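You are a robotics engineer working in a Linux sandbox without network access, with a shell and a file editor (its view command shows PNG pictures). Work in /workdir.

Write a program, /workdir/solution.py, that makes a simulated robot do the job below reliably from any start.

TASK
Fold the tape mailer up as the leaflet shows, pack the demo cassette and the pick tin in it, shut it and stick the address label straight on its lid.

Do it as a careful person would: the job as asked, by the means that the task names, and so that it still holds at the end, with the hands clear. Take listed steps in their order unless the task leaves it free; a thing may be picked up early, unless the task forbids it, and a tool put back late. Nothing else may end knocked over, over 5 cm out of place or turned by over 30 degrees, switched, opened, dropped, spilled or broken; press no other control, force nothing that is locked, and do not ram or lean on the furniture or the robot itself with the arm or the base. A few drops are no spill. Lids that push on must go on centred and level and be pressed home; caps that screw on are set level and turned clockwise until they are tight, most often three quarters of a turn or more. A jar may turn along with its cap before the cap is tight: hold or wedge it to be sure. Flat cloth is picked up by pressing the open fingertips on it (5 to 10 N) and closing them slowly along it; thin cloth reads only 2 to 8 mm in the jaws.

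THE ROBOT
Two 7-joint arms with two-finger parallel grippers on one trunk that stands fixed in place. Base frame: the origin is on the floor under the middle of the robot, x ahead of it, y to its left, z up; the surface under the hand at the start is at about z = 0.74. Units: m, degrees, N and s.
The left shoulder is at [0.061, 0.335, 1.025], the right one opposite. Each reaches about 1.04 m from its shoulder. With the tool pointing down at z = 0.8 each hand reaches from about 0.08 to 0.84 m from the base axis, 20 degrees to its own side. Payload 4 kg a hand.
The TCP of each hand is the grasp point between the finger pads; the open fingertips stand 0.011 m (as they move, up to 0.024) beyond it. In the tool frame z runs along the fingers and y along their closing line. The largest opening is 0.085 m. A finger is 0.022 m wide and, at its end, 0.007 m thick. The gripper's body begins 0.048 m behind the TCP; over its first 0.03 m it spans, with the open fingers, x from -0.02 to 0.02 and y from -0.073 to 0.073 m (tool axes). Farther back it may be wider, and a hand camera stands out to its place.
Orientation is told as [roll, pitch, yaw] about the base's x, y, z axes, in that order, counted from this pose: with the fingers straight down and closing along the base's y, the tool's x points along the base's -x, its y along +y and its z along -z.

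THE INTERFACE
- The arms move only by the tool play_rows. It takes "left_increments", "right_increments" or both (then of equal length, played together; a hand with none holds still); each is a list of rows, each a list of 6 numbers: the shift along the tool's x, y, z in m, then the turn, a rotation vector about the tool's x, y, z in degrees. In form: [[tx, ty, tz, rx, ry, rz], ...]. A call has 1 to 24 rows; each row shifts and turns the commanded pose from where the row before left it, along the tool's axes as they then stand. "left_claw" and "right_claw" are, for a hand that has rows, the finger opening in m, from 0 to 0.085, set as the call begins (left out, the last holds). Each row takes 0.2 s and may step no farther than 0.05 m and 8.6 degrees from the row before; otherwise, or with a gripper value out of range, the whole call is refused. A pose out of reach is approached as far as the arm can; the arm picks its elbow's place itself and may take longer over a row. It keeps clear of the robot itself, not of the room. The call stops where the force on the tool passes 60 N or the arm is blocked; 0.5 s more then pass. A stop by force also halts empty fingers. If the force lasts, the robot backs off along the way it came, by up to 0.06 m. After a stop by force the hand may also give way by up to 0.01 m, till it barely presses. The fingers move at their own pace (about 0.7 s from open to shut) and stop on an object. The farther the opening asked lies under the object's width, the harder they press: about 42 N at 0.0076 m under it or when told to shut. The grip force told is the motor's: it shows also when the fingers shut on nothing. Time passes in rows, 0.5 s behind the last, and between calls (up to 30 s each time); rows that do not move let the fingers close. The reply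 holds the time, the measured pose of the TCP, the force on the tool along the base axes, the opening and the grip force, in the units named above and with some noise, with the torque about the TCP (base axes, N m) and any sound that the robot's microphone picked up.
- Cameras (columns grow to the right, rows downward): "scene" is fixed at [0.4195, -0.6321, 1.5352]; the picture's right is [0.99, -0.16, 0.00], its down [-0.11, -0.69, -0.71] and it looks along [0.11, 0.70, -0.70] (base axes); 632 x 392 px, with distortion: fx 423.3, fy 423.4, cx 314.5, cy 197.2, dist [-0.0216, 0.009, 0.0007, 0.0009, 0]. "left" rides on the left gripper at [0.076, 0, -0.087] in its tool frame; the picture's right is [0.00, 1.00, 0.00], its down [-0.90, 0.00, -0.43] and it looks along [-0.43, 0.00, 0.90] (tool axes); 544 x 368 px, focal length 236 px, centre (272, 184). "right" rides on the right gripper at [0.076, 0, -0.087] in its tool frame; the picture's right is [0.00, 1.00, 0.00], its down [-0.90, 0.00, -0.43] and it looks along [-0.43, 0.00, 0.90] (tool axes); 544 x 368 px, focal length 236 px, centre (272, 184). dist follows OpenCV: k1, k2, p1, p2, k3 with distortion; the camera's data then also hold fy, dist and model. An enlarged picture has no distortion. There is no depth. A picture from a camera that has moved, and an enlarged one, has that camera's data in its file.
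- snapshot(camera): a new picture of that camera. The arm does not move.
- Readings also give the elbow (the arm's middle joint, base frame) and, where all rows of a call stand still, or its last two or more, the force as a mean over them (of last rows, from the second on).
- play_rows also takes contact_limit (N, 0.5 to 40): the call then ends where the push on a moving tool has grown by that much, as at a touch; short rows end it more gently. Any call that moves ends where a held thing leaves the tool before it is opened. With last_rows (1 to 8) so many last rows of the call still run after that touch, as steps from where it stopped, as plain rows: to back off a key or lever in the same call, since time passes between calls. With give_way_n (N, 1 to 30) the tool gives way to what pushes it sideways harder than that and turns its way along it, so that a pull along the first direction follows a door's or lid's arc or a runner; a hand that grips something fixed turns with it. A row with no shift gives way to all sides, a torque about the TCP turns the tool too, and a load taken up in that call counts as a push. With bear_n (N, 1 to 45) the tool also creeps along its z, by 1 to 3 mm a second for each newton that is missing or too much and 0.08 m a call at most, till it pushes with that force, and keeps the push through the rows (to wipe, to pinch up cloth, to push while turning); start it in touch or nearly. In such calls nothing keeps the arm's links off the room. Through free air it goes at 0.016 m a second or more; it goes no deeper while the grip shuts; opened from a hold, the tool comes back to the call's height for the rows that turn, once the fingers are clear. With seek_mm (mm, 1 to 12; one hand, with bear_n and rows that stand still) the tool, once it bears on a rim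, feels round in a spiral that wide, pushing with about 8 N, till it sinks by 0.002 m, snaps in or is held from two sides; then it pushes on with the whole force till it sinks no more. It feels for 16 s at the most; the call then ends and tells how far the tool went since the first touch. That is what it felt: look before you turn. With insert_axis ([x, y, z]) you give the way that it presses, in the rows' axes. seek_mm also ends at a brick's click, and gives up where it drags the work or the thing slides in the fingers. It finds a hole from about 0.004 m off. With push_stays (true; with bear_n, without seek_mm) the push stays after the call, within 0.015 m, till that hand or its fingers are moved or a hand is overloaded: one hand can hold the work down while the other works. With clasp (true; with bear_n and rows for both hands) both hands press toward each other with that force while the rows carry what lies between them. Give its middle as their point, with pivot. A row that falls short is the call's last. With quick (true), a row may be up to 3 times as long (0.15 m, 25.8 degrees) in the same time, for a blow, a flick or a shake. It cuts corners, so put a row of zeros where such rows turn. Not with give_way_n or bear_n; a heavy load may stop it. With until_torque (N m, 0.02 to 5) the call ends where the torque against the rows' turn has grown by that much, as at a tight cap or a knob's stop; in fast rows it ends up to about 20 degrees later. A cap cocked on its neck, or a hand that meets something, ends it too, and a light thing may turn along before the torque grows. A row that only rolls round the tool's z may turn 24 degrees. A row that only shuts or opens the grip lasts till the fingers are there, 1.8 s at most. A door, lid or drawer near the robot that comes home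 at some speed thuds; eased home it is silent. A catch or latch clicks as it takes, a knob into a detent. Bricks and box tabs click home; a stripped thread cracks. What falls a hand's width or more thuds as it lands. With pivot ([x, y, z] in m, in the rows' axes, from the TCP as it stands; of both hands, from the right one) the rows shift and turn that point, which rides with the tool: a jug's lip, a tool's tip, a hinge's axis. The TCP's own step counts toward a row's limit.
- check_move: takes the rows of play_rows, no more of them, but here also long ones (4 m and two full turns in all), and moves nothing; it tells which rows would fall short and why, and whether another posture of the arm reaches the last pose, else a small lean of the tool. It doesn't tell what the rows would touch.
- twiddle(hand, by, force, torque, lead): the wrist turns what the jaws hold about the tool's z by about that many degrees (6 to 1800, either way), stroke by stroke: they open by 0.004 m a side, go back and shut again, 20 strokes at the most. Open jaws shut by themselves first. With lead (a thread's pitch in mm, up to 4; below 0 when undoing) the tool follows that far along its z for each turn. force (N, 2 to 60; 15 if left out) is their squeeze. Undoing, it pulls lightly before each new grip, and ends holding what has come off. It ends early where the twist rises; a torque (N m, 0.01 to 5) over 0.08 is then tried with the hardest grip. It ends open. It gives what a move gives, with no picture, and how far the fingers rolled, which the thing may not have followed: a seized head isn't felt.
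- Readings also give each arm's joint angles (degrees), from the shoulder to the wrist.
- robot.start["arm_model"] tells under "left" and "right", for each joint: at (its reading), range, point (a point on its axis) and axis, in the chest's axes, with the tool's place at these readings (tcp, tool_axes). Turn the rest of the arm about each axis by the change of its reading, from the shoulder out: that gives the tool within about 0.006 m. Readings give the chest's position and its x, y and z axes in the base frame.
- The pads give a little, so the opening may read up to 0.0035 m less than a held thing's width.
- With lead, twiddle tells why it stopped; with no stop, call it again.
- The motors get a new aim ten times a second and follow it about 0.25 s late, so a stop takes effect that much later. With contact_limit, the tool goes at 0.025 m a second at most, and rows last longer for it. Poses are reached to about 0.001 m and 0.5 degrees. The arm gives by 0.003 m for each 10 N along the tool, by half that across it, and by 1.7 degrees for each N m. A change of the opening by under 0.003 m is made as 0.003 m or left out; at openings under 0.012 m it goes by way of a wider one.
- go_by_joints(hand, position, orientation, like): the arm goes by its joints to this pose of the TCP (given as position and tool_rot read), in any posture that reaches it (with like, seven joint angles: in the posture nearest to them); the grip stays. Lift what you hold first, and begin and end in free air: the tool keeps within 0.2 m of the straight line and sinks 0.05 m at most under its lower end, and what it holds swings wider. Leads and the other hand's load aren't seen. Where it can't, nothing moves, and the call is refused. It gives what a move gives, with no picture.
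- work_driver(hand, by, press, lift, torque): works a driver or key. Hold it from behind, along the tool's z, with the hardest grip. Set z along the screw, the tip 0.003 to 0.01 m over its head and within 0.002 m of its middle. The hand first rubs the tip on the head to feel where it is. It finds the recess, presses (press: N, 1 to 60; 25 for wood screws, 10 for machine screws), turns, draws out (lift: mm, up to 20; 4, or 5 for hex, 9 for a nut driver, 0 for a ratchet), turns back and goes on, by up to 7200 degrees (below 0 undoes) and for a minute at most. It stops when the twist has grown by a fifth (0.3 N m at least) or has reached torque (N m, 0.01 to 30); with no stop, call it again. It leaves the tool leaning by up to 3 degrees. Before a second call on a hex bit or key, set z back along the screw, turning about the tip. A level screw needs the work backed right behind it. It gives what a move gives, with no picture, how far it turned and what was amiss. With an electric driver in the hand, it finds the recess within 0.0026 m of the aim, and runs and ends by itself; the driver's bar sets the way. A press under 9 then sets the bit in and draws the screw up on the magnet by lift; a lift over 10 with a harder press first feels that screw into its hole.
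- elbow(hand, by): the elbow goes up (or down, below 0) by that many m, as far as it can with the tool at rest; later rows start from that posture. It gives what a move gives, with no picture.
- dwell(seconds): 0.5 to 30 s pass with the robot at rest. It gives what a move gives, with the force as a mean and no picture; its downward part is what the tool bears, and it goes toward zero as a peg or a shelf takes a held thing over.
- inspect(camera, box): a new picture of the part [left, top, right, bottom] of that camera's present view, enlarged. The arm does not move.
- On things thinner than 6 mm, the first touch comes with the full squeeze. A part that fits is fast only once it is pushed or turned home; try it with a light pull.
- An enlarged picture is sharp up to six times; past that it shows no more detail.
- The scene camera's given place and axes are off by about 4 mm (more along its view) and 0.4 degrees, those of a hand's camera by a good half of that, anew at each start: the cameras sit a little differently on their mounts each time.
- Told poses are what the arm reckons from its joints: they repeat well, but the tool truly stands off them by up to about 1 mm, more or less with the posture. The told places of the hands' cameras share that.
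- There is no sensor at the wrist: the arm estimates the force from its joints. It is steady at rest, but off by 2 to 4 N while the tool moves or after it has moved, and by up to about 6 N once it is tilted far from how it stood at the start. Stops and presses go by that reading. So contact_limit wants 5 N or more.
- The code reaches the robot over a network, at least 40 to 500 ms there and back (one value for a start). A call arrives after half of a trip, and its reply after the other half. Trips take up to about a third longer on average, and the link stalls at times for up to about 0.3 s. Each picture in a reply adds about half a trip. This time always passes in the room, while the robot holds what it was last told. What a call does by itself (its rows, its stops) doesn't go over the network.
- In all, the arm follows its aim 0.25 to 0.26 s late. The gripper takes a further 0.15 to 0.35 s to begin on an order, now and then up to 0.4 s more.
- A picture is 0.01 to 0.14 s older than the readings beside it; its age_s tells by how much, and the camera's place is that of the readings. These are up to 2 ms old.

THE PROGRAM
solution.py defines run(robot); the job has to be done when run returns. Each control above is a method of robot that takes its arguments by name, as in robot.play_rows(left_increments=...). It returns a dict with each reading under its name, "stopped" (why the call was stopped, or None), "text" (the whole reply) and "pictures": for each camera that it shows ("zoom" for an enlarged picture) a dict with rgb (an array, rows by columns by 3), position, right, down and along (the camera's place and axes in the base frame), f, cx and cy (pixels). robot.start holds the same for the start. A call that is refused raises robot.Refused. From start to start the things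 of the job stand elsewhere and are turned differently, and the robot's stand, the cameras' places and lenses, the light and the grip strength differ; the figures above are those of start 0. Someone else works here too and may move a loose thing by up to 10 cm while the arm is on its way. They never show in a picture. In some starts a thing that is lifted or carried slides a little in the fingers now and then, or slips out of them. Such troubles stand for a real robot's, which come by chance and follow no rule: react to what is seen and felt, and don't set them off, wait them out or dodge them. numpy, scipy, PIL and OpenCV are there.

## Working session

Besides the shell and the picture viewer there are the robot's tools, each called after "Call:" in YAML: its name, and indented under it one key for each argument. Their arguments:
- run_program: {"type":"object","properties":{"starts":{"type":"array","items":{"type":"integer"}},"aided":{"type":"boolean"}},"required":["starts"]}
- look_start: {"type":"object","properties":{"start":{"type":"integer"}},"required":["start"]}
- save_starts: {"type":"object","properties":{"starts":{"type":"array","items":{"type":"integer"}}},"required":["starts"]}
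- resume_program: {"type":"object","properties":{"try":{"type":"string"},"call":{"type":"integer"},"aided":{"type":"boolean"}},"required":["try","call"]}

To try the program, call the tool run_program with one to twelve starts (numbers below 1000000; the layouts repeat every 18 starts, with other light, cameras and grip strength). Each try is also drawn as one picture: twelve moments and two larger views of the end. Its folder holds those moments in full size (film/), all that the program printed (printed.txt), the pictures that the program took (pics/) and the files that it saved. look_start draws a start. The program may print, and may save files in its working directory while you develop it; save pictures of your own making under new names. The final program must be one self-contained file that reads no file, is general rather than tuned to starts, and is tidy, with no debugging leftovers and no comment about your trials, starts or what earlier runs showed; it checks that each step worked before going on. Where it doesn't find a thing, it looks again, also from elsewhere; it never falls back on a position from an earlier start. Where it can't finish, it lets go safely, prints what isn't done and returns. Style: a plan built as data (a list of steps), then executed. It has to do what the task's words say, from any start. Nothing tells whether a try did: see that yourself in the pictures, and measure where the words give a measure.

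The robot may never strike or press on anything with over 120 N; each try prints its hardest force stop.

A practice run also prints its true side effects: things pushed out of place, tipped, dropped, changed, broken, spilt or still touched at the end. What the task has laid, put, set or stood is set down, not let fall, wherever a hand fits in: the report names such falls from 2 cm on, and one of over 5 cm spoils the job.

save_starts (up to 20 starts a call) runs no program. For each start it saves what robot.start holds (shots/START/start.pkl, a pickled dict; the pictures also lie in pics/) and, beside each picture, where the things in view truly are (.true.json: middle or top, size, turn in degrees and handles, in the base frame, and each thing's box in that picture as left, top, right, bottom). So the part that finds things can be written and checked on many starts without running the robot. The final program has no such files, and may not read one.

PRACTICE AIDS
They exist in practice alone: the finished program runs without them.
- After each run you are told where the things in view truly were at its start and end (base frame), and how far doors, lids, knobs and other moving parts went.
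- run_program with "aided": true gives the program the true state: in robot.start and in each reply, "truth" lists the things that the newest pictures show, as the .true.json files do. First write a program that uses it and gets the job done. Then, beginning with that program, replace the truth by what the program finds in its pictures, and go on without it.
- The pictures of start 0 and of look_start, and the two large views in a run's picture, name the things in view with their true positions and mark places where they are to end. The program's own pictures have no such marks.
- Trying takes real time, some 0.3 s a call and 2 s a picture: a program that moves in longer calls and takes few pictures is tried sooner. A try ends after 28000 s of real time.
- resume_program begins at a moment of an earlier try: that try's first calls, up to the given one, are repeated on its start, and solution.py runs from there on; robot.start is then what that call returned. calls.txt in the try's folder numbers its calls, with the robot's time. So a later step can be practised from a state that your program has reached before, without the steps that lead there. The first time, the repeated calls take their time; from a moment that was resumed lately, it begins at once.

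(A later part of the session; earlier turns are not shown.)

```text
truly, parts that move: tape mailer right inner wall turns from 90 (shut) to 0 (open) degrees: -0 at the start, -0 to 137 on the way, 86.8 at the end; tape mailer right wall top turns from 90 (shut) to 0 (open) degrees: -0 at the start, -0 to 95.2 on the way, 92.5 at the end; tape mailer right outer wall turns from 90 (shut) to 0 (open) degrees: -0 at the start, -0.2 to 90.5 on the way, 89.5 at the end; tape mailer right front ear turns from 90 (shut) to 0 (open) degrees: 0 at the start, -28.9 to 151 on the way, 89.4 at the end; tape mailer right back ear turns from 90 (shut) to 0 (open) degrees: -0 at the start, -25 to 154.4 on the way, 89.4 at the end; tape mailer left front ear turns from 90 (shut) to 0 (open) degrees: -0 at the start, -28.9 to 157.1 on the way, 89.4 at the end; tape mailer right lid wing turns from 90 (shut) to 0 (open) degrees: -0 at the start, -0 to 148 on the way, 88.9 at the end; tape mailer left inner wall turns from 90 (shut) to 0 (open) degrees: -0 at the start, -0 to 137.3 on the way, 89.3 at the end
The mailer is folded, packed, shut and labelled.

start 224: the program ran to its end; ended at 709 s after 483 calls; force stops 0; side effects: none; picture: runs/110_start224/film.png
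truly, at the start (base frame, m): tape mailer middle [0.634, -0.029, 0.741], turned -89.0 degrees; demo cassette middle [0.735, 0.334, 0.786], turned 46.0 degrees; tape mailer inside top [0.638, -0.029, 0.743], turned -89.0 degrees; pick tin middle [0.785, 0.284, 0.76], turned 46.0 degrees; address label middle [0.589, -0.359, 0.816], turned -82.0 degrees; tape mailer left inner wall middle [0.632, 0.143, 0.741], turned to -0.0 degrees (shut 90.0, open 0.0); tape mailer left front ear middle [0.558, 0.071, 0.741], turned to -0.0 degrees (shut 90.0, open 0.0); tape mailer left wall top middle [0.632, 0.113, 0.741], turned to -0.0 degrees (shut 90.0, open 0.0); tape mailer right front ear middle [0.561, -0.131, 0.741], turned to -0.0 degrees (shut 90.0, open 0.0); label feeder middle [0.644, -0.351, 0.777], turned -82.0 degrees; tape mailer left outer wall middle [0.633, 0.082, 0.741], turned to -0.0 degrees (shut 90.0, open 0.0); tape mailer right inner wall middle [0.637, -0.201, 0.741], turned to -0.0 degrees (shut 90.0, open 0.0); tape mailer right wall top middle [0.636, -0.171, 0.741], turned to -0.0 degrees (shut 90.0, open 0.0); tape mailer right outer wall middle [0.636, -0.14, 0.741], turned to -0.0 degrees (shut 90.0, open 0.0); order board middle [0.757, 0.313, 0.751], turned 46.0 degrees; tape mailer front wall middle [0.558, -0.03, 0.741], turned to 0.0 degrees (shut 90.0, open 0.0)
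truly, at the end (base frame, m): address label middle [0.544, 0.007, 0.796], turned -90.0 degrees; tape mailer right wall top middle [0.543, 0.068, 0.796], turned to 91.1 degrees (shut 90.0, open 0.0); tape mailer left wall top middle [0.545, -0.093, 0.797], turned to 89.2 degrees (shut 90.0, open 0.0); tape mailer right lid wing middle [0.542, 0.06, 0.774], turned to 88.9 degrees (shut 90.0, open 0.0); tape mailer left lid wing middle [0.544, -0.085, 0.774], turned to 88.9 degrees (shut 90.0, open 0.0); tape mailer right outer wall middle [0.543, 0.071, 0.769], turned to 89.5 degrees (shut 90.0, open 0.0); tape mailer left outer wall middle [0.545, -0.096, 0.769], turned to 89.5 degrees (shut 90.0, open 0.0); tape mailer right inner wall middle [0.543, 0.064, 0.77], turned to 88.2 degrees (shut 90.0, open 0.0); tape mailer left inner wall middle [0.545, -0.089, 0.77], turned to 90.1 degrees (shut 90.0, open 0.0); tape mailer lid middle [0.544, -0.012, 0.794], turned to 91.5 degrees (shut 90.0, open 0.0); tape mailer back wall middle [0.496, -0.013, 0.769], turned to 91.3 degrees (shut 90.0, open 0.0); tape mailer tuck flap middle [0.59, -0.012, 0.768], turned to 88.0 degrees (shut 90.0, open 0.0); tape mailer front wall middle [0.593, -0.012, 0.769], turned to 89.2 degrees (shut 90.0, open 0.0); label feeder middle [0.644, -0.351, 0.777], turned -82.0 degrees; order board middle [0.757, 0.312, 0.751], turned 46.0 degrees
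truly, parts that move: tape mailer left inner wall turns from 90 (shut) to 0 (open) degrees: -0 at the start, -0 to 137.7 on the way, 90.1 at the end; tape mailer left front ear turns from 90 (shut) to 0 (open) degrees: -0 at the start, -27.5 to 160.2 on the way, 89.4 at the end; tape mailer left wall top turns from 90 (shut) to 0 (open) degrees: -0 at the start, -0.1 to 92.2 on the way, 89.2 at the end; tape mailer right front ear turns from 90 (shut) to 0 (open) degrees: -0 at the start, -27.5 to 151.9 on the way, 89.4 at the end; tape mailer left outer wall turns from 90 (shut) to 0 (open) degrees: -0 at the start, -1.1 to 90.5 on the way, 89.5 at the end; tape mailer right inner wall turns from 90 (shut) to 0 (open) degrees: -0 at the start, -0 to 133 on the way, 88.2 at the end; tape mailer right wall top turns from 90 (shut) to 0 (open) degrees: -0 at the start, -0 to 95 on the way, 91.1 at the end; tape mailer right outer wall turns from 90 (shut) to 0 (open) degrees: -0 at the start, -0.2 to 90.8 on the way, 89.5 at the end
The mailer is folded, packed, shut and labelled.

start 225: the program ran to its end; ended at 753 s after 437 calls; force stops 0; side effects: none; picture: runs/110_start225/film.png
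truly, at the start (base frame, m): tape mailer middle [0.494, 0.085, 0.741], turned 153.0 degrees; demo cassette middle [0.575, 0.369, 0.786], turned 9.0 degrees; tape mailer inside top [0.492, 0.082, 0.743], turned 153.0 degrees; pick tin middle [0.587, 0.3, 0.76], turned 9.0 degrees; address label middle [0.46, -0.27, 0.816], turned -75.0 degrees; label feeder middle [0.513, -0.256, 0.777], turned -75.0 degrees; tape mailer left lid wing middle [0.507, -0.091, 0.741], turned to 0.0 degrees (shut 90.0, open 0.0); tape mailer left back ear middle [0.55, -0.027, 0.741], turned to 0.0 degrees (shut 90.0, open 0.0); tape mailer tuck flap middle [0.393, -0.113, 0.741], turned to -0.0 degrees (shut 90.0, open 0.0); tape mailer lid middle [0.426, -0.05, 0.741], turned to -0.0 degrees (shut 90.0, open 0.0); tape mailer back wall middle [0.46, 0.017, 0.741], turned to -0.0 degrees (shut 90.0, open 0.0); tape mailer right front ear middle [0.438, 0.198, 0.741], turned to -0.0 degrees (shut 90.0, open 0.0); tape mailer left wall top middle [0.621, 0.021, 0.741], turned to -0.0 degrees (shut 90.0, open 0.0); tape mailer left outer wall middle [0.593, 0.035, 0.741], turned to -0.0 degrees (shut 90.0, open 0.0); tape mailer left inner wall middle [0.647, 0.008, 0.741], turned to -0.0 degrees (shut 90.0, open 0.0); order board middle [0.58, 0.339, 0.751], turned 9.0 degrees
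truly, at the end (base frame, m): address label middle [0.501, 0.05, 0.796], turned -83.0 degrees; tape mailer right wall top middle [0.494, 0.11, 0.796], turned to 93.6 degrees (shut 90.0, open 0.0); tape mailer left wall top middle [0.516, -0.048, 0.796], turned to 92.7 degrees (shut 90.0, open 0.0); tape mailer right lid wing middle [0.494, 0.103, 0.774], turned to 88.9 degrees (shut 90.0, open 0.0); tape mailer right outer wall middle [0.493, 0.114, 0.769], turned to 89.5 degrees (shut 90.0, open 0.0); tape mailer left lid wing middle [0.514, -0.041, 0.774], turned to 88.9 degrees (shut 90.0, open 0.0); tape mailer left outer wall middle [0.517, -0.052, 0.769], turned to 89.5 degrees (shut 90.0, open 0.0); tape mailer right inner wall middle [0.494, 0.107, 0.769], turned to 85.6 degrees (shut 90.0, open 0.0); tape mailer left inner wall middle [0.516, -0.045, 0.769], turned to 86.6 degrees (shut 90.0, open 0.0); label feeder middle [0.513, -0.256, 0.777], turned -75.0 degrees; tape mailer lid middle [0.505, 0.031, 0.794], turned to 91.5 degrees (shut 90.0, open 0.0); tape mailer back wall middle [0.457, 0.024, 0.769], turned to 91.3 degrees (shut 90.0, open 0.0); tape mailer tuck flap middle [0.551, 0.038, 0.768], turned to 88.0 degrees (shut 90.0, open 0.0); tape mailer front wall middle [0.554, 0.038, 0.769], turned to 89.2 degrees (shut 90.0, open 0.0); order board middle [0.58, 0.339, 0.751], turned 9.0 degrees; red synthesizer lead middle [0.696, 0.515, 0.75]
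truly, parts that move: tape mailer left lid wing turns from 90 (shut) to 0 (open) degrees: 0 at the start, 0 to 148 on the way, 88.9 at the end; tape mailer left back ear turns from 90 (shut) to 0 (open) degrees: 0 at the start, -28.4 to 158.6 on the way, 89.4 at the end; tape mailer tuck flap turns from 90 (shut) to 0 (open) degrees: -0 at the start, -0 to 115.1 on the way, 88 at the end; tape mailer lid turns from 90 (shut) to 0 (open) degrees: -0 at the start, -3.8 to 91.5 on the way, 91.5 at the end; tape mailer back wall turns from 90 (shut) to 0 (open) degrees: -0 at the start, -0 to 148.6 on the way, 91.3 at the end; tape mailer right front ear turns from 90 (shut) to 0 (open) degrees: -0 at the start, -24.9 to 152.2 on the way, 89.4 at the end; tape mailer left wall top turns from 90 (shut) to 0 (open) degrees: -0 at the start, -0 to 94 on the way, 92.7 at the end; tape mailer left outer wall turns from 90 (shut) to 0 (open) degrees: -0 at the start, -0.7 to 90.5 on the way, 89.5 at the end
The mailer is folded, packed, shut and labelled.

start 226: the program ran to its end; ended at 788 s after 497 calls; force stops 0; side effects: none; picture: runs/110_start226/film.png
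truly, at the start (base frame, m): tape mailer middle [0.61, 0.083, 0.741], turned -29.0 degrees; demo cassette middle [0.588, 0.497, 0.786], turned 75.0 degrees; tape mailer inside top [0.612, 0.087, 0.743], turned -29.0 degrees; pick tin middle [0.655, 0.478, 0.76], turned 75.0 degrees; address label middle [0.63, -0.231, 0.816], turned -75.0 degrees; tape mailer left lid wing middle [0.603, 0.26, 0.741], turned to 0.0 degrees (shut 90.0, open 0.0); tape mailer left back ear middle [0.558, 0.198, 0.741], turned to 0.0 degrees (shut 90.0, open 0.0); order board middle [0.617, 0.489, 0.751], turned 75.0 degrees; tape mailer left inner wall middle [0.46, 0.167, 0.741], turned to -0.0 degrees (shut 90.0, open 0.0); tape mailer left wall top middle [0.486, 0.152, 0.741], turned to -0.0 degrees (shut 90.0, open 0.0); tape mailer lid middle [0.684, 0.216, 0.741], turned to -0.0 degrees (shut 90.0, open 0.0); tape mailer tuck flap middle [0.718, 0.278, 0.741], turned to -0.0 degrees (shut 90.0, open 0.0); tape mailer left outer wall middle [0.513, 0.137, 0.741], turned to -0.0 degrees (shut 90.0, open 0.0); tape mailer back wall middle [0.647, 0.15, 0.741], turned to -0.0 degrees (shut 90.0, open 0.0); tape mailer left front ear middle [0.485, 0.067, 0.741], turned to -0.0 degrees (shut 90.0, open 0.0); tape mailer front wall middle [0.573, 0.017, 0.741], turned to 0.0 degrees (shut 90.0, open 0.0)
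truly, at the end (base frame, m): address label middle [0.545, 0.044, 0.796], turned -90.0 degrees; tape mailer left wall top middle [0.548, -0.056, 0.796], turned to 90.8 degrees (shut 90.0, open 0.0); tape mailer right wall top middle [0.545, 0.104, 0.796], turned to 92.8 degrees (shut 90.0, open 0.0); tape mailer left lid wing middle [0.546, -0.048, 0.774], turned to 88.9 degrees (shut 90.0, open 0.0); tape mailer left outer wall middle [0.548, -0.059, 0.769], turned to 89.5 degrees (shut 90.0, open 0.0); tape mailer right lid wing middle [0.544, 0.097, 0.774], turned to 88.8 degrees (shut 90.0, open 0.0); tape mailer right outer wall middle [0.545, 0.108, 0.769], turned to 89.5 degrees (shut 90.0, open 0.0); tape mailer left inner wall middle [0.547, -0.052, 0.77], turned to 88.5 degrees (shut 90.0, open 0.0); tape mailer right inner wall middle [0.545, 0.101, 0.769], turned to 86.5 degrees (shut 90.0, open 0.0); tape mailer lid middle [0.546, 0.024, 0.794], turned to 91.5 degrees (shut 90.0, open 0.0); label feeder middle [0.683, -0.217, 0.777], turned -75.0 degrees; tape mailer back wall middle [0.498, 0.023, 0.769], turned to 91.3 degrees (shut 90.0, open 0.0); tape mailer tuck flap middle [0.593, 0.025, 0.768], turned to 88.0 degrees (shut 90.0, open 0.0); tape mailer front wall middle [0.596, 0.025, 0.769], turned to 89.2 degrees (shut 90.0, open 0.0); order board middle [0.617, 0.489, 0.751], turned 75.0 degrees
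truly, parts that move: tape mailer left lid wing turns from 90 (shut) to 0 (open) degrees: 0 at the start, 0 to 149.5 on the way, 88.9 at the end; tape mailer left back ear turns from 90 (shut) to 0 (open) degrees: 0 at the start, -25.3 to 166.8 on the way, 89.4 at the end; tape mailer left inner wall turns from 90 (shut) to 0 (open) degrees: -0 at the start, -0 to 129.6 on the way, 88.5 at the end; tape mailer left wall top turns from 90 (shut) to 0 (open) degrees: -0 at the start, -0 to 94.7 on the way, 90.8 at the end; tape mailer lid turns from 90 (shut) to 0 (open) degrees: -0 at the start, -4.1 to 91.5 on the way, 91.5 at the end; tape mailer tuck flap turns from 90 (shut) to 0 (open) degrees: -0 at the start, -0 to 114.8 on the way, 88 at the end; tape mailer left outer wall turns from 90 (shut) to 0 (open) degrees: -0 at the start, -0.9 to 90.5 on the way, 89.5 at the end; tape mailer back wall turns from 90 (shut) to 0 (open) degrees: -0 at the start, -0 to 147.3 on the way, 91.3 at the end
The mailer is folded, packed, shut and labelled.

start 227: the program ran to its end; ended at 830 s after 468 calls; force stops 0; side effects: none; picture: runs/110_start227/film.png
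truly, at the start (base frame, m): tape mailer middle [0.574, 0.072, 0.741], turned -59.0 degrees; demo cassette middle [0.581, 0.373, 0.786], turned -129.0 degrees; tape mailer inside top [0.577, 0.075, 0.743], turned -59.0 degrees; pick tin middle [0.526, 0.417, 0.76], turned -129.0 degrees; address label middle [0.559, -0.276, 0.816], turned -74.0 degrees; order board middle [0.557, 0.392, 0.751], turned -129.0 degrees; tape mailer left inner wall middle [0.484, 0.219, 0.741], turned to -0.0 degrees (shut 90.0, open 0.0); tape mailer left wall top middle [0.5, 0.194, 0.741], turned to -0.0 degrees (shut 90.0, open 0.0); tape mailer left back ear middle [0.585, 0.198, 0.741], turned to 0.0 degrees (shut 90.0, open 0.0); tape mailer left outer wall middle [0.516, 0.167, 0.741], turned to -0.0 degrees (shut 90.0, open 0.0); tape mailer left lid wing middle [0.655, 0.23, 0.741], turned to 0.0 degrees (shut 90.0, open 0.0); tape mailer left front ear middle [0.457, 0.12, 0.741], turned to -0.0 degrees (shut 90.0, open 0.0); tape mailer back wall middle [0.639, 0.112, 0.741], turned to -0.0 degrees (shut 90.0, open 0.0); tape mailer lid middle [0.703, 0.151, 0.741], turned to -0.0 degrees (shut 90.0, open 0.0); tape mailer tuck flap middle [0.764, 0.188, 0.741], turned to -0.0 degrees (shut 90.0, open 0.0); tape mailer front wall middle [0.509, 0.033, 0.741], turned to 0.0 degrees (shut 90.0, open 0.0)
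truly, at the end (base frame, m): address label middle [0.502, 0.041, 0.796], turned -82.0 degrees; tape mailer right wall top middle [0.495, 0.102, 0.796], turned to 92.5 degrees (shut 90.0, open 0.0); tape mailer left wall top middle [0.518, -0.057, 0.796], turned to 92.7 degrees (shut 90.0, open 0.0); tape mailer right lid wing middle [0.495, 0.094, 0.774], turned to 88.9 degrees (shut 90.0, open 0.0); tape mailer right outer wall middle [0.495, 0.105, 0.769], turned to 89.5 degrees (shut 90.0, open 0.0); tape mailer left lid wing middle [0.515, -0.05, 0.774], turned to 88.9 degrees (shut 90.0, open 0.0); tape mailer left outer wall middle [0.518, -0.061, 0.769], turned to 89.5 degrees (shut 90.0, open 0.0); tape mailer right inner wall middle [0.496, 0.098, 0.77], turned to 86.7 degrees (shut 90.0, open 0.0); tape mailer left inner wall middle [0.517, -0.053, 0.769], turned to 86.6 degrees (shut 90.0, open 0.0); tape mailer lid middle [0.506, 0.022, 0.794], turned to 91.5 degrees (shut 90.0, open 0.0); label feeder middle [0.612, -0.26, 0.777], turned -74.0 degrees; tape mailer back wall middle [0.459, 0.015, 0.769], turned to 91.3 degrees (shut 90.0, open 0.0); tape mailer tuck flap middle [0.552, 0.029, 0.768], turned to 88.1 degrees (shut 90.0, open 0.0); tape mailer front wall middle [0.555, 0.029, 0.769], turned to 89.1 degrees (shut 90.0, open 0.0); order board middle [0.557, 0.392, 0.751], turned -129.0 degrees
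truly, parts that move: tape mailer left inner wall turns from 90 (shut) to 0 (open) degrees: -0 at the start, -0 to 137.5 on the way, 86.6 at the end; tape mailer left wall top turns from 90 (shut) to 0 (open) degrees: -0 at the start, -0 to 94 on the way, 92.7 at the end; tape mailer left back ear turns from 90 (shut) to 0 (open) degrees: 0 at the start, -24.1 to 162 on the way, 89.4 at the end; tape mailer left outer wall turns from 90 (shut) to 0 (open) degrees: -0 at the start, -0.9 to 90.5 on the way, 89.5 at the end; tape mailer left lid wing turns from 90 (shut) to 0 (open) degrees: 0 at the start, 0 to 149.2 on the way, 88.9 at the end; tape mailer left front ear turns from 90 (shut) to 0 (open) degrees: -0 at the start, -27.9 to 161.3 on the way, 89.4 at the end; tape mailer back wall turns from 90 (shut) to 0 (open) degrees: -0 at the start, -0 to 146.8 on the way, 91.3 at the end; tape mailer lid turns from 90 (shut) to 0 (open) degrees: -0 at the start, -4.8 to 91.5 on the way, 91.5 at the end
The mailer is folded, packed, shut and labelled.

start 228: the program ran to its end; ended at 834 s after 483 calls; force stops 0; side effects: none; picture: runs/110_start228/film.png
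truly, at the start (base frame, m): tape mailer middle [0.462, 0.031, 0.741], turned -149.0 degrees; demo cassette middle [0.48, 0.243, 0.786], turned 166.0 degrees; tape mailer inside top [0.464, 0.027, 0.743], turned -149.0 degrees; pick tin middle [0.496, 0.311, 0.76], turned 166.0 degrees; address label middle [0.378, -0.294, 0.816], turned -87.0 degrees; label feeder middle [0.433, -0.291, 0.777], turned -87.0 degrees; tape mailer right lid wing middle [0.462, -0.147, 0.741], turned to 0.0 degrees (shut 90.0, open 0.0); tape mailer right back ear middle [0.414, -0.086, 0.741], turned to 0.0 degrees (shut 90.0, open 0.0); order board middle [0.487, 0.273, 0.751], turned 166.0 degrees; tape mailer lid middle [0.54, -0.099, 0.741], turned to -0.0 degrees (shut 90.0, open 0.0); tape mailer back wall middle [0.502, -0.035, 0.741], turned to -0.0 degrees (shut 90.0, open 0.0); tape mailer right outer wall middle [0.367, -0.027, 0.741], turned to -0.0 degrees (shut 90.0, open 0.0); tape mailer right wall top middle [0.34, -0.043, 0.741], turned to -0.0 degrees (shut 90.0, open 0.0); tape mailer tuck flap middle [0.577, -0.16, 0.741], turned to -0.0 degrees (shut 90.0, open 0.0); tape mailer right inner wall middle [0.315, -0.058, 0.741], turned to -0.0 degrees (shut 90.0, open 0.0); tape mailer left front ear middle [0.51, 0.147, 0.741], turned to -0.0 degrees (shut 90.0, open 0.0)
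truly, at the end (base frame, m): address label middle [0.552, -0.041, 0.796], turned -82.0 degrees; tape mailer right wall top middle [0.543, 0.02, 0.796], turned to 92.6 degrees (shut 90.0, open 0.0); tape mailer left wall top middle [0.567, -0.139, 0.796], turned to 90.7 degrees (shut 90.0, open 0.0); tape mailer right lid wing middle [0.544, 0.012, 0.774], turned to 88.9 degrees (shut 90.0, open 0.0); tape mailer right outer wall middle [0.543, 0.023, 0.769], turned to 89.5 degrees (shut 90.0, open 0.0); tape mailer left lid wing middle [0.565, -0.131, 0.774], turned to 88.9 degrees (shut 90.0, open 0.0); tape mailer left outer wall middle [0.568, -0.142, 0.769], turned to 89.5 degrees (shut 90.0, open 0.0); tape mailer right inner wall middle [0.544, 0.016, 0.77], turned to 86.6 degrees (shut 90.0, open 0.0); tape mailer left inner wall middle [0.566, -0.135, 0.77], turned to 88.6 degrees (shut 90.0, open 0.0); tape mailer lid middle [0.555, -0.059, 0.794], turned to 91.5 degrees (shut 90.0, open 0.0); label feeder middle [0.433, -0.291, 0.777], turned -87.0 degrees; tape mailer back wall middle [0.507, -0.066, 0.769], turned to 91.3 degrees (shut 90.0, open 0.0); tape mailer tuck flap middle [0.601, -0.053, 0.768], turned to 88.0 degrees (shut 90.0, open 0.0); tape mailer front wall middle [0.604, -0.052, 0.769], turned to 89.2 degrees (shut 90.0, open 0.0); order board middle [0.487, 0.273, 0.751], turned 166.0 degrees; mailer leaflet middle [0.841, -0.063, 0.873], turned -99.0 degrees
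truly, parts that move: tape mailer right lid wing turns from 90 (shut) to 0 (open) degrees: 0 at the start, 0 to 151.8 on the way, 88.9 at the end; tape mailer right back ear turns from 90 (shut) to 0 (open) degrees: 0 at the start, -26.8 to 152.5 on the way, 89.4 at the end; tape mailer lid turns from 90 (shut) to 0 (open) degrees: -0 at the start, -4.5 to 91.5 on the way, 91.5 at the end; tape mailer back wall turns from 90 (shut) to 0 (open) degrees: -0 at the start, -0 to 147.8 on the way, 91.3 at the end; tape mailer right outer wall turns from 90 (shut) to 0 (open) degrees: -0 at the start, -0.1 to 90.6 on the way, 89.5 at the end; tape mailer right wall top turns from 90 (shut) to 0 (open) degrees: -0 at the start, -0.4 to 94.8 on the way, 92.6 at the end; tape mailer tuck flap turns from 90 (shut) to 0 (open) degrees: -0 at the start, -0 to 115.9 on the way, 88 at the end; tape mailer right inner wall turns from 90 (shut) to 0 (open) degrees: -0 at the start, -0 to 137.6 on the way, 86.6 at the end
The mailer is folded, packed, shut and labelled.

start 229: the program ran to its end; ended at 804 s after 501 calls; force stops 0; side effects: none; picture: runs/110_start229/film.png
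truly, at the start (base frame, m): tape mailer middle [0.628, -0.043, 0.741], turned -22.0 degrees; demo cassette middle [0.564, 0.286, 0.786], turned -143.0 degrees; tape mailer inside top [0.629, -0.039, 0.743], turned -22.0 degrees; pick tin middle [0.522, 0.341, 0.76], turned -143.0 degrees; address label middle [0.56, -0.225, 0.816], turned -106.0 degrees; order board middle [0.546, 0.309, 0.751], turned -143.0 degrees; label feeder middle [0.613, -0.241, 0.777], turned -106.0 degrees; tape mailer left lid wing middle [0.599, 0.132, 0.741], turned to 0.0 degrees (shut 90.0, open 0.0); tape mailer left front ear middle [0.506, -0.075, 0.741], turned to -0.0 degrees (shut 90.0, open 0.0); tape mailer front wall middle [0.599, -0.114, 0.741], turned to 0.0 degrees (shut 90.0, open 0.0); tape mailer tuck flap middle [0.71, 0.164, 0.741], turned to -0.0 degrees (shut 90.0, open 0.0); tape mailer right front ear middle [0.693, -0.15, 0.741], turned to -0.0 degrees (shut 90.0, open 0.0); tape mailer left back ear middle [0.562, 0.064, 0.741], turned to 0.0 degrees (shut 90.0, open 0.0); tape mailer left outer wall middle [0.525, -0.002, 0.741], turned to -0.0 degrees (shut 90.0, open 0.0); tape mailer lid middle [0.684, 0.098, 0.741], turned to -0.0 degrees (shut 90.0, open 0.0); tape mailer left wall top middle [0.496, 0.01, 0.741], turned to -0.0 degrees (shut 90.0, open 0.0)
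truly, at the end (base frame, m): address label middle [0.492, -0.016, 0.796], turned -82.0 degrees; tape mailer left wall top middle [0.508, -0.114, 0.796], turned to 92.6 degrees (shut 90.0, open 0.0); tape mailer right wall top middle [0.484, 0.045, 0.796], turned to 92.7 degrees (shut 90.0, open 0.0); tape mailer left lid wing middle [0.506, -0.106, 0.774], turned to 88.9 degrees (shut 90.0, open 0.0); tape mailer right lid wing middle [0.484, 0.037, 0.774], turned to 88.9 degrees (shut 90.0, open 0.0); tape mailer left outer wall middle [0.509, -0.117, 0.769], turned to 89.5 degrees (shut 90.0, open 0.0); tape mailer right outer wall middle [0.483, 0.048, 0.769], turned to 89.5 degrees (shut 90.0, open 0.0); tape mailer left inner wall middle [0.507, -0.11, 0.77], turned to 86.7 degrees (shut 90.0, open 0.0); tape mailer right inner wall middle [0.484, 0.041, 0.769], turned to 86.6 degrees (shut 90.0, open 0.0); label feeder middle [0.613, -0.241, 0.777], turned -106.0 degrees; tape mailer lid middle [0.495, -0.035, 0.794], turned to 91.5 degrees (shut 90.0, open 0.0); tape mailer back wall middle [0.448, -0.042, 0.769], turned to 91.3 degrees (shut 90.0, open 0.0); tape mailer tuck flap middle [0.542, -0.027, 0.768], turned to 88.0 degrees (shut 90.0, open 0.0); tape mailer front wall middle [0.545, -0.027, 0.769], turned to 89.2 degrees (shut 90.0, open 0.0); order board middle [0.546, 0.309, 0.751], turned -143.0 degrees
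truly, parts that move: tape mailer left lid wing turns from 90 (shut) to 0 (open) degrees: 0 at the start, 0 to 147.7 on the way, 88.9 at the end; tape mailer left front ear turns from 90 (shut) to 0 (open) degrees: -0 at the start, -24.3 to 158.2 on the way, 89.4 at the end; tape mailer front wall turns from 90 (shut) to 0 (open) degrees: 0 at the start, 0 to 145.1 on the way, 89.2 at the end; tape mailer tuck flap turns from 90 (shut) to 0 (open) degrees: -0 at the start, -0 to 114.1 on the way, 88 at the end; tape mailer right front ear turns from 90 (shut) to 0 (open) degrees: -0 at the start, -24.3 to 147.9 on the way, 89.4 at the end; tape mailer left back ear turns from 90 (shut) to 0 (open) degrees: 0 at the start, -22 to 163.1 on the way, 89.4 at the end; tape mailer left outer wall turns from 90 (shut) to 0 (open) degrees: -0 at the start, -1 to 90.5 on the way, 89.5 at the end; tape mailer lid turns from 90 (shut) to 0 (open) degrees: -0 at the start, -4.5 to 91.5 on the way, 91.5 at the end
roll the right side over its ears: the right jaws read 0.0 mm
The mailer is folded, packed, shut and labelled.

start 230: the program ran to its end; ended at 737 s after 459 calls; force stops 0; side effects: none; picture: runs/110_start230/film.png
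truly, at the start (base frame, m): tape mailer middle [0.546, -0.026, 0.741], turned -103.0 degrees; demo cassette middle [0.598, 0.282, 0.786], turned -115.0 degrees; tape mailer inside top [0.549, -0.027, 0.743], turned -103.0 degrees; pick tin middle [0.535, 0.311, 0.76], turned -115.0 degrees; address label middle [0.517, -0.323, 0.816], turned -104.0 degrees; label feeder middle [0.571, -0.336, 0.777], turned -104.0 degrees; tape mailer right inner wall middle [0.507, -0.193, 0.741], turned to -0.0 degrees (shut 90.0, open 0.0); tape mailer right wall top middle [0.514, -0.164, 0.741], turned to -0.0 degrees (shut 90.0, open 0.0); tape mailer right outer wall middle [0.521, -0.134, 0.741], turned to -0.0 degrees (shut 90.0, open 0.0); order board middle [0.571, 0.294, 0.751], turned -115.0 degrees; tape mailer right front ear middle [0.45, -0.107, 0.741], turned to -0.0 degrees (shut 90.0, open 0.0); tape mailer right back ear middle [0.596, -0.141, 0.741], turned to 0.0 degrees (shut 90.0, open 0.0); tape mailer left inner wall middle [0.584, 0.142, 0.741], turned to -0.0 degrees (shut 90.0, open 0.0); tape mailer right lid wing middle [0.673, -0.15, 0.741], turned to 0.0 degrees (shut 90.0, open 0.0); tape mailer left front ear middle [0.495, 0.089, 0.741], turned to -0.0 degrees (shut 90.0, open 0.0); tape mailer left wall top middle [0.578, 0.112, 0.741], turned to -0.0 degrees (shut 90.0, open 0.0)
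truly, at the end (base frame, m): address label middle [0.47, -0.02, 0.796], turned -82.0 degrees; tape mailer right wall top middle [0.461, 0.041, 0.796], turned to 92.7 degrees (shut 90.0, open 0.0); tape mailer left wall top middle [0.485, -0.117, 0.796], turned to 92.2 degrees (shut 90.0, open 0.0); tape mailer right lid wing middle [0.461, 0.033, 0.774], turned to 88.9 degrees (shut 90.0, open 0.0); tape mailer right outer wall middle [0.46, 0.045, 0.769], turned to 89.5 degrees (shut 90.0, open 0.0); tape mailer right inner wall middle [0.461, 0.038, 0.769], turned to 86.5 degrees (shut 90.0, open 0.0); tape mailer left lid wing middle [0.483, -0.11, 0.774], turned to 88.9 degrees (shut 90.0, open 0.0); tape mailer left outer wall middle [0.486, -0.12, 0.769], turned to 89.5 degrees (shut 90.0, open 0.0); tape mailer left inner wall middle [0.485, -0.113, 0.77], turned to 87.0 degrees (shut 90.0, open 0.0); tape mailer lid middle [0.473, -0.038, 0.794], turned to 91.5 degrees (shut 90.0, open 0.0); label feeder middle [0.571, -0.336, 0.777], turned -104.0 degrees; tape mailer back wall middle [0.425, -0.045, 0.769], turned to 91.3 degrees (shut 90.0, open 0.0); tape mailer tuck flap middle [0.519, -0.031, 0.768], turned to 88.0 degrees (shut 90.0, open 0.0); tape mailer front wall middle [0.522, -0.03, 0.769], turned to 89.2 degrees (shut 90.0, open 0.0); order board middle [0.571, 0.294, 0.751], turned -115.0 degrees
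truly, parts that move: tape mailer right inner wall turns from 90 (shut) to 0 (open) degrees: -0 at the start, -0 to 130.5 on the way, 86.5 at the end; tape mailer right wall top turns from 90 (shut) to 0 (open) degrees: -0 at the start, -0 to 95 on the way, 92.7 at the end; tape mailer right outer wall turns from 90 (shut) to 0 (open) degrees: -0 at the start, -0.2 to 90.6 on the way, 89.5 at the end; tape mailer right front ear turns from 90 (shut) to 0 (open) degrees: -0 at the start, -27.9 to 152.2 on the way, 89.4 at the end; tape mailer right back ear turns from 90 (shut) to 0 (open) degrees: 0 at the start, -27.2 to 155.7 on the way, 89.4 at the end; tape mailer left inner wall turns from 90 (shut) to 0 (open) degrees: -0 at the start, -0 to 138.9 on the way, 87 at the end; tape mailer right lid wing turns from 90 (shut) to 0 (open) degrees: 0 at the start, 0 to 151.9 on the way, 88.9 at the end; tape mailer left front ear turns from 90 (shut) to 0 (open) degrees: -0 at the start, -27.9 to 159.9 on the way, 89.4 at the end
The mailer is folded, packed, shut and labelled.

start 231: the program ran to its end; ended at 689 s after 481 calls; force stops 0; side effects: none; picture: runs/110_start231/film.png
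truly, at the start (base frame, m): tape mailer middle [0.524, 0.007, 0.741], turned -16.0 degrees; demo cassette middle [0.5, 0.369, 0.786], turned 5.0 degrees; tape mailer inside top [0.525, 0.011, 0.743], turned -16.0 degrees; pick tin middle [0.505, 0.299, 0.76], turned 5.0 degrees; address label middle [0.479, -0.347, 0.816], turned -90.0 degrees; order board middle [0.502, 0.339, 0.751], turned 5.0 degrees; tape mailer tuck flap middle [0.586, 0.221, 0.741], turned to -0.0 degrees (shut 90.0, open 0.0); tape mailer left lid wing middle [0.478, 0.179, 0.741], turned to 0.0 degrees (shut 90.0, open 0.0); tape mailer lid middle [0.566, 0.153, 0.741], turned to -0.0 degrees (shut 90.0, open 0.0); label feeder middle [0.534, -0.347, 0.777], turned -90.0 degrees; tape mailer left back ear middle [0.448, 0.108, 0.741], turned to 0.0 degrees (shut 90.0, open 0.0); tape mailer back wall middle [0.545, 0.081, 0.741], turned to -0.0 degrees (shut 90.0, open 0.0); tape mailer right lid wing middle [0.654, 0.127, 0.741], turned to 0.0 degrees (shut 90.0, open 0.0); tape mailer front wall middle [0.503, -0.066, 0.741], turned to 0.0 degrees (shut 90.0, open 0.0); tape mailer right front ear middle [0.6, -0.093, 0.741], turned to -0.0 degrees (shut 90.0, open 0.0); tape mailer left front ear middle [0.406, -0.037, 0.741], turned to -0.0 degrees (shut 90.0, open 0.0)
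truly, at the end (base frame, m): tape mailer middle [0.516, -0.016, 0.741], turned 97.0 degrees; address label middle [0.479, -0.347, 0.816], turned -90.0 degrees; tape mailer right lid wing middle [0.51, 0.056, 0.81], turned to 87.8 degrees (shut 90.0, open 0.0); tape mailer left lid wing middle [0.527, -0.088, 0.81], turned to 87.8 degrees (shut 90.0, open 0.0); tape mailer right wall top middle [0.507, 0.063, 0.796], turned to 91.2 degrees (shut 90.0, open 0.0); tape mailer left wall top middle [0.526, -0.096, 0.796], turned to 93.2 degrees (shut 90.0, open 0.0); tape mailer lid middle [0.506, -0.017, 0.825], turned to 51.7 degrees (shut 90.0, open 0.0); tape mailer right outer wall middle [0.507, 0.067, 0.769], turned to 89.5 degrees (shut 90.0, open 0.0); tape mailer left outer wall middle [0.526, -0.099, 0.769], turned to 89.5 degrees (shut 90.0, open 0.0); tape mailer tuck flap middle [0.566, -0.01, 0.847], turned to 53.1 degrees (shut 90.0, open 0.0); tape mailer back wall middle [0.468, -0.022, 0.769], turned to 91.0 degrees (shut 90.0, open 0.0); label feeder middle [0.534, -0.347, 0.777], turned -90.0 degrees; tape mailer front wall middle [0.565, -0.011, 0.769], turned to 90.6 degrees (shut 90.0, open 0.0); order board middle [0.502, 0.339, 0.751], turned 5.0 degrees
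truly, parts that move: tape mailer tuck flap turns from 90 (shut) to 0 (open) degrees: -0 at the start, -0 to 114.6 on the way, 53.1 at the end; tape mailer left lid wing turns from 90 (shut) to 0 (open) degrees: 0 at the start, 0 to 151.4 on the way, 87.8 at the end; tape mailer lid turns from 90 (shut) to 0 (open) degrees: -0 at the start, -4.3 to 86.5 on the way, 51.7 at the end; tape mailer left back ear turns from 90 (shut) to 0 (open) degrees: 0 at the start, -24.3 to 166.3 on the way, 89.4 at the end; tape mailer back wall turns from 90 (shut) to 0 (open) degrees: -0 at the start, -0 to 146.9 on the way, 91 at the end; tape mailer right lid wing turns from 90 (shut) to 0 (open) degrees: 0 at the start, 0 to 149.1 on the way, 87.8 at the end; tape mailer front wall turns from 90 (shut) to 0 (open) degrees: 0 at the start, 0 to 146 on the way, 90.6 at the end; tape mailer right front ear turns from 90 (shut) to 0 (open) degrees: -0 at the start, -27 to 149.8 on the way, 89.4 at the end
Gave up (it did not work in 3 attempts). Not done: shut the lid; stick the label on

start 234: the program ran to its end; ended at 705 s after 461 calls; force stops 0; side effects: none; picture: runs/110_start234/film.png
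truly, at the start (base frame, m): tape mailer middle [0.487, 0.148, 0.741], turned -158.0 degrees; demo cassette middle [0.633, 0.389, 0.786], turned -42.0 degrees; tape mailer inside top [0.488, 0.145, 0.743], turned -158.0 degrees; pick tin middle [0.587, 0.337, 0.76], turned -42.0 degrees; address label middle [0.499, -0.251, 0.816], turned -122.0 degrees; tape mailer right back ear middle [0.421, 0.041, 0.741], turned to 0.0 degrees (shut 90.0, open 0.0); tape mailer right lid wing middle [0.458, -0.027, 0.741], turned to 0.0 degrees (shut 90.0, open 0.0); tape mailer right inner wall middle [0.327, 0.084, 0.741], turned to -0.0 degrees (shut 90.0, open 0.0); tape mailer right wall top middle [0.355, 0.095, 0.741], turned to -0.0 degrees (shut 90.0, open 0.0); tape mailer right outer wall middle [0.384, 0.107, 0.741], turned to -0.0 degrees (shut 90.0, open 0.0); order board middle [0.613, 0.367, 0.751], turned -42.0 degrees; tape mailer left front ear middle [0.552, 0.256, 0.741], turned to -0.0 degrees (shut 90.0, open 0.0); tape mailer back wall middle [0.515, 0.077, 0.741], turned to -0.0 degrees (shut 90.0, open 0.0); tape mailer lid middle [0.543, 0.008, 0.741], turned to -0.0 degrees (shut 90.0, open 0.0); tape mailer front wall middle [0.458, 0.219, 0.741], turned to 0.0 degrees (shut 90.0, open 0.0); tape mailer right front ear middle [0.365, 0.18, 0.741], turned to -0.0 degrees (shut 90.0, open 0.0)
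truly, at the end (base frame, m): address label middle [0.504, 0.055, 0.796], turned -82.0 degrees; tape mailer right wall top middle [0.496, 0.116, 0.796], turned to 93.3 degrees (shut 90.0, open 0.0); tape mailer left wall top middle [0.52, -0.043, 0.796], turned to 92.6 degrees (shut 90.0, open 0.0); tape mailer right lid wing middle [0.496, 0.108, 0.774], turned to 88.9 degrees (shut 90.0, open 0.0); tape mailer left lid wing middle [0.518, -0.035, 0.774], turned to 88.9 degrees (shut 90.0, open 0.0); tape mailer right outer wall middle [0.495, 0.119, 0.769], turned to 89.5 degrees (shut 90.0, open 0.0); tape mailer left outer wall middle [0.521, -0.046, 0.769], turned to 89.5 degrees (shut 90.0, open 0.0); tape mailer right inner wall middle [0.496, 0.112, 0.769], turned to 85.9 degrees (shut 90.0, open 0.0); tape mailer left inner wall middle [0.52, -0.039, 0.77], turned to 86.6 degrees (shut 90.0, open 0.0); tape mailer lid middle [0.508, 0.037, 0.794], turned to 91.5 degrees (shut 90.0, open 0.0); label feeder middle [0.545, -0.28, 0.777], turned -122.0 degrees; tape mailer back wall middle [0.46, 0.029, 0.769], turned to 91.3 degrees (shut 90.0, open 0.0); tape mailer tuck flap middle [0.554, 0.044, 0.768], turned to 88.0 degrees (shut 90.0, open 0.0); tape mailer front wall middle [0.557, 0.044, 0.769], turned to 89.2 degrees (shut 90.0, open 0.0); order board middle [0.613, 0.367, 0.751], turned -42.0 degrees
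truly, parts that move: tape mailer right back ear turns from 90 (shut) to 0 (open) degrees: 0 at the start, -22.1 to 150.5 on the way, 89.4 at the end; tape mailer right lid wing turns from 90 (shut) to 0 (open) degrees: 0 at the start, 0 to 147.3 on the way, 88.9 at the end; tape mailer right inner wall turns from 90 (shut) to 0 (open) degrees: -0 at the start, -0 to 131.6 on the way, 85.9 at the end; tape mailer right wall top turns from 90 (shut) to 0 (open) degrees: -0 at the start, -0 to 94.6 on the way, 93.3 at the end; tape mailer right outer wall turns from 90 (shut) to 0 (open) degrees: -0 at the start, -0.2 to 90.4 on the way, 89.5 at the end; tape mailer left front ear turns from 90 (shut) to 0 (open) degrees: -0 at the start, -25.3 to 160.3 on the way, 89.4 at the end; tape mailer back wall turns from 90 (shut) to 0 (open) degrees: -0 at the start, -0 to 146.1 on the way, 91.3 at the end; tape mailer lid turns from 90 (shut) to 0 (open) degrees: -0 at the start, -3 to 91.5 on the way, 91.5 at the end
The mailer is folded, packed, shut and labelled.
```

```bash
cd /workdir/runs/110_start231; sed -n '/STEP 11/,$p' log.txt | cut -c1-220; ls pics | tail -30 | tr '\n' ' '; ls film; grep -c untwist ../110_*/joints.txt
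```

```text
STEP 11 turn the left wing in call 311 t=466/964
  slide to [520.  -12.  740.9] 98.0
   hold l F [-0.2 -1.7 23.6] aim off [  2.    4.1 -13.2]
   width left 9.6
  look#28 c324 q0.88 (520 -11 98)  front=88/? back=90/?
  play c324 cost 0.03
   hold r F [-0.4 -0.4 25.4] aim off [ -2.5   7.3 -16.7]
   width right 9.6
  glance#29 c334 q0.85 (520 -12 98)  
  look#30 c347 q0.89 (520 -11 98)  front=89/? back=90/? Lwing=90/?
STEP 12 turn the right wing in call 347 t=512/1057
  play c347 cost 0.02
   hold l F [ 0.9  0.6 25.2] aim off [  4.2   4.9 -15. ]
   width left 9.6
  glance#31 c357 q0.86 (519 -10 98)  
  look#32 c370 q0.92 (520 -11 98)  front=89/? back=90/? Rwing=87/?
STEP 13 bend the tuck flap call 370 t=541/1120
  play c370 cost 0.01
   hold l F [ 0.8 -0.4 25. ] aim off [  5.2   6.6 -17. ]
  glance#33 c379 q0.88 (519 -11 98)  
  look#34 c393 q0.95 (520 -13 98)  front=89/? back=90/? tuck=63/?
STEP 14 shut the lid call 393 t=572/1184
  play c393 cost 0.03
  glance#35 c397 q0.87 (519 -13 98)  
   TEXT 402 stopped in row 6 (right hand): the held thing left the tool; the commanded pose is now the measured one
   TEXT 406 stopped in row 3 (right hand): the held thing left the tool; the commanded pose is now the measured one
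   hold r F [ 1.9 -0.5 24.5] aim off [ -1.4   6.7 -19.4]
  look#36 c425 q0.96 (513 -15 94)  front=88/? back=91/? lid=52/? tuck=55/?
  play c425 cost 0.10
  glance#37 c429 q0.77 (512 -14 94)  
   hold r F [ 0.1  0.1 26.1] aim off [ -2.6   6.1 -15.1]
  look#38 c453 q0.98 (515 -16 95)  front=89/? back=91/? lid=51/? tuck=55/?
  play c453 cost 0.06
  glance#39 c457 q0.79 (514 -15 95)  
   hold r F [-0.5  0.5 26.7] aim off [ -1.3   6.  -16.4]
  look#40 c481 q0.99 (516 -17 97)  front=88/? back=91/? lid=52/? tuck=55/?
PRINT Gave up (it did not work in 3 attempts). Not done: shut the lid; stick the label on
END call 481 real 1482
468_right.json 468_right.png 470_left.json 470_left.png 471_right.json 471_right.png 474_left.json 474_left.png 475_right.json 475_right.png 496_left.json 496_left.png 497_right.json 497_right.png 499_left.json 499_left.png 500_right.json 500_right.png 503_left.json 503_left.png 504_right.json 504_right.png 525_left.json 525_left.png 526_right.json 526_right.png 528_left.json 528_left.png 529_right.json 529_right.png 00_0s.png
01_31s.png
02_71s.png
03_96s.png
04_125s.png
05_165s.png
06_234s.png
07_290s.png
08_360s.png
09_445s.png
10_612s.png
11_689s.png
../110_start212/joints.txt:0
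../110_start222/joints.txt:1
../110_start223/joints.txt:0
../110_start224/joints.txt:0
../110_start225/joints.txt:0
../110_start226/joints.txt:1
../110_start227/joints.txt:0
../110_start228/joints.txt:2
../110_start229/joints.txt:0
../110_start230/joints.txt:0
../110_start231/joints.txt:0
../110_start234/joints.txt:1
```

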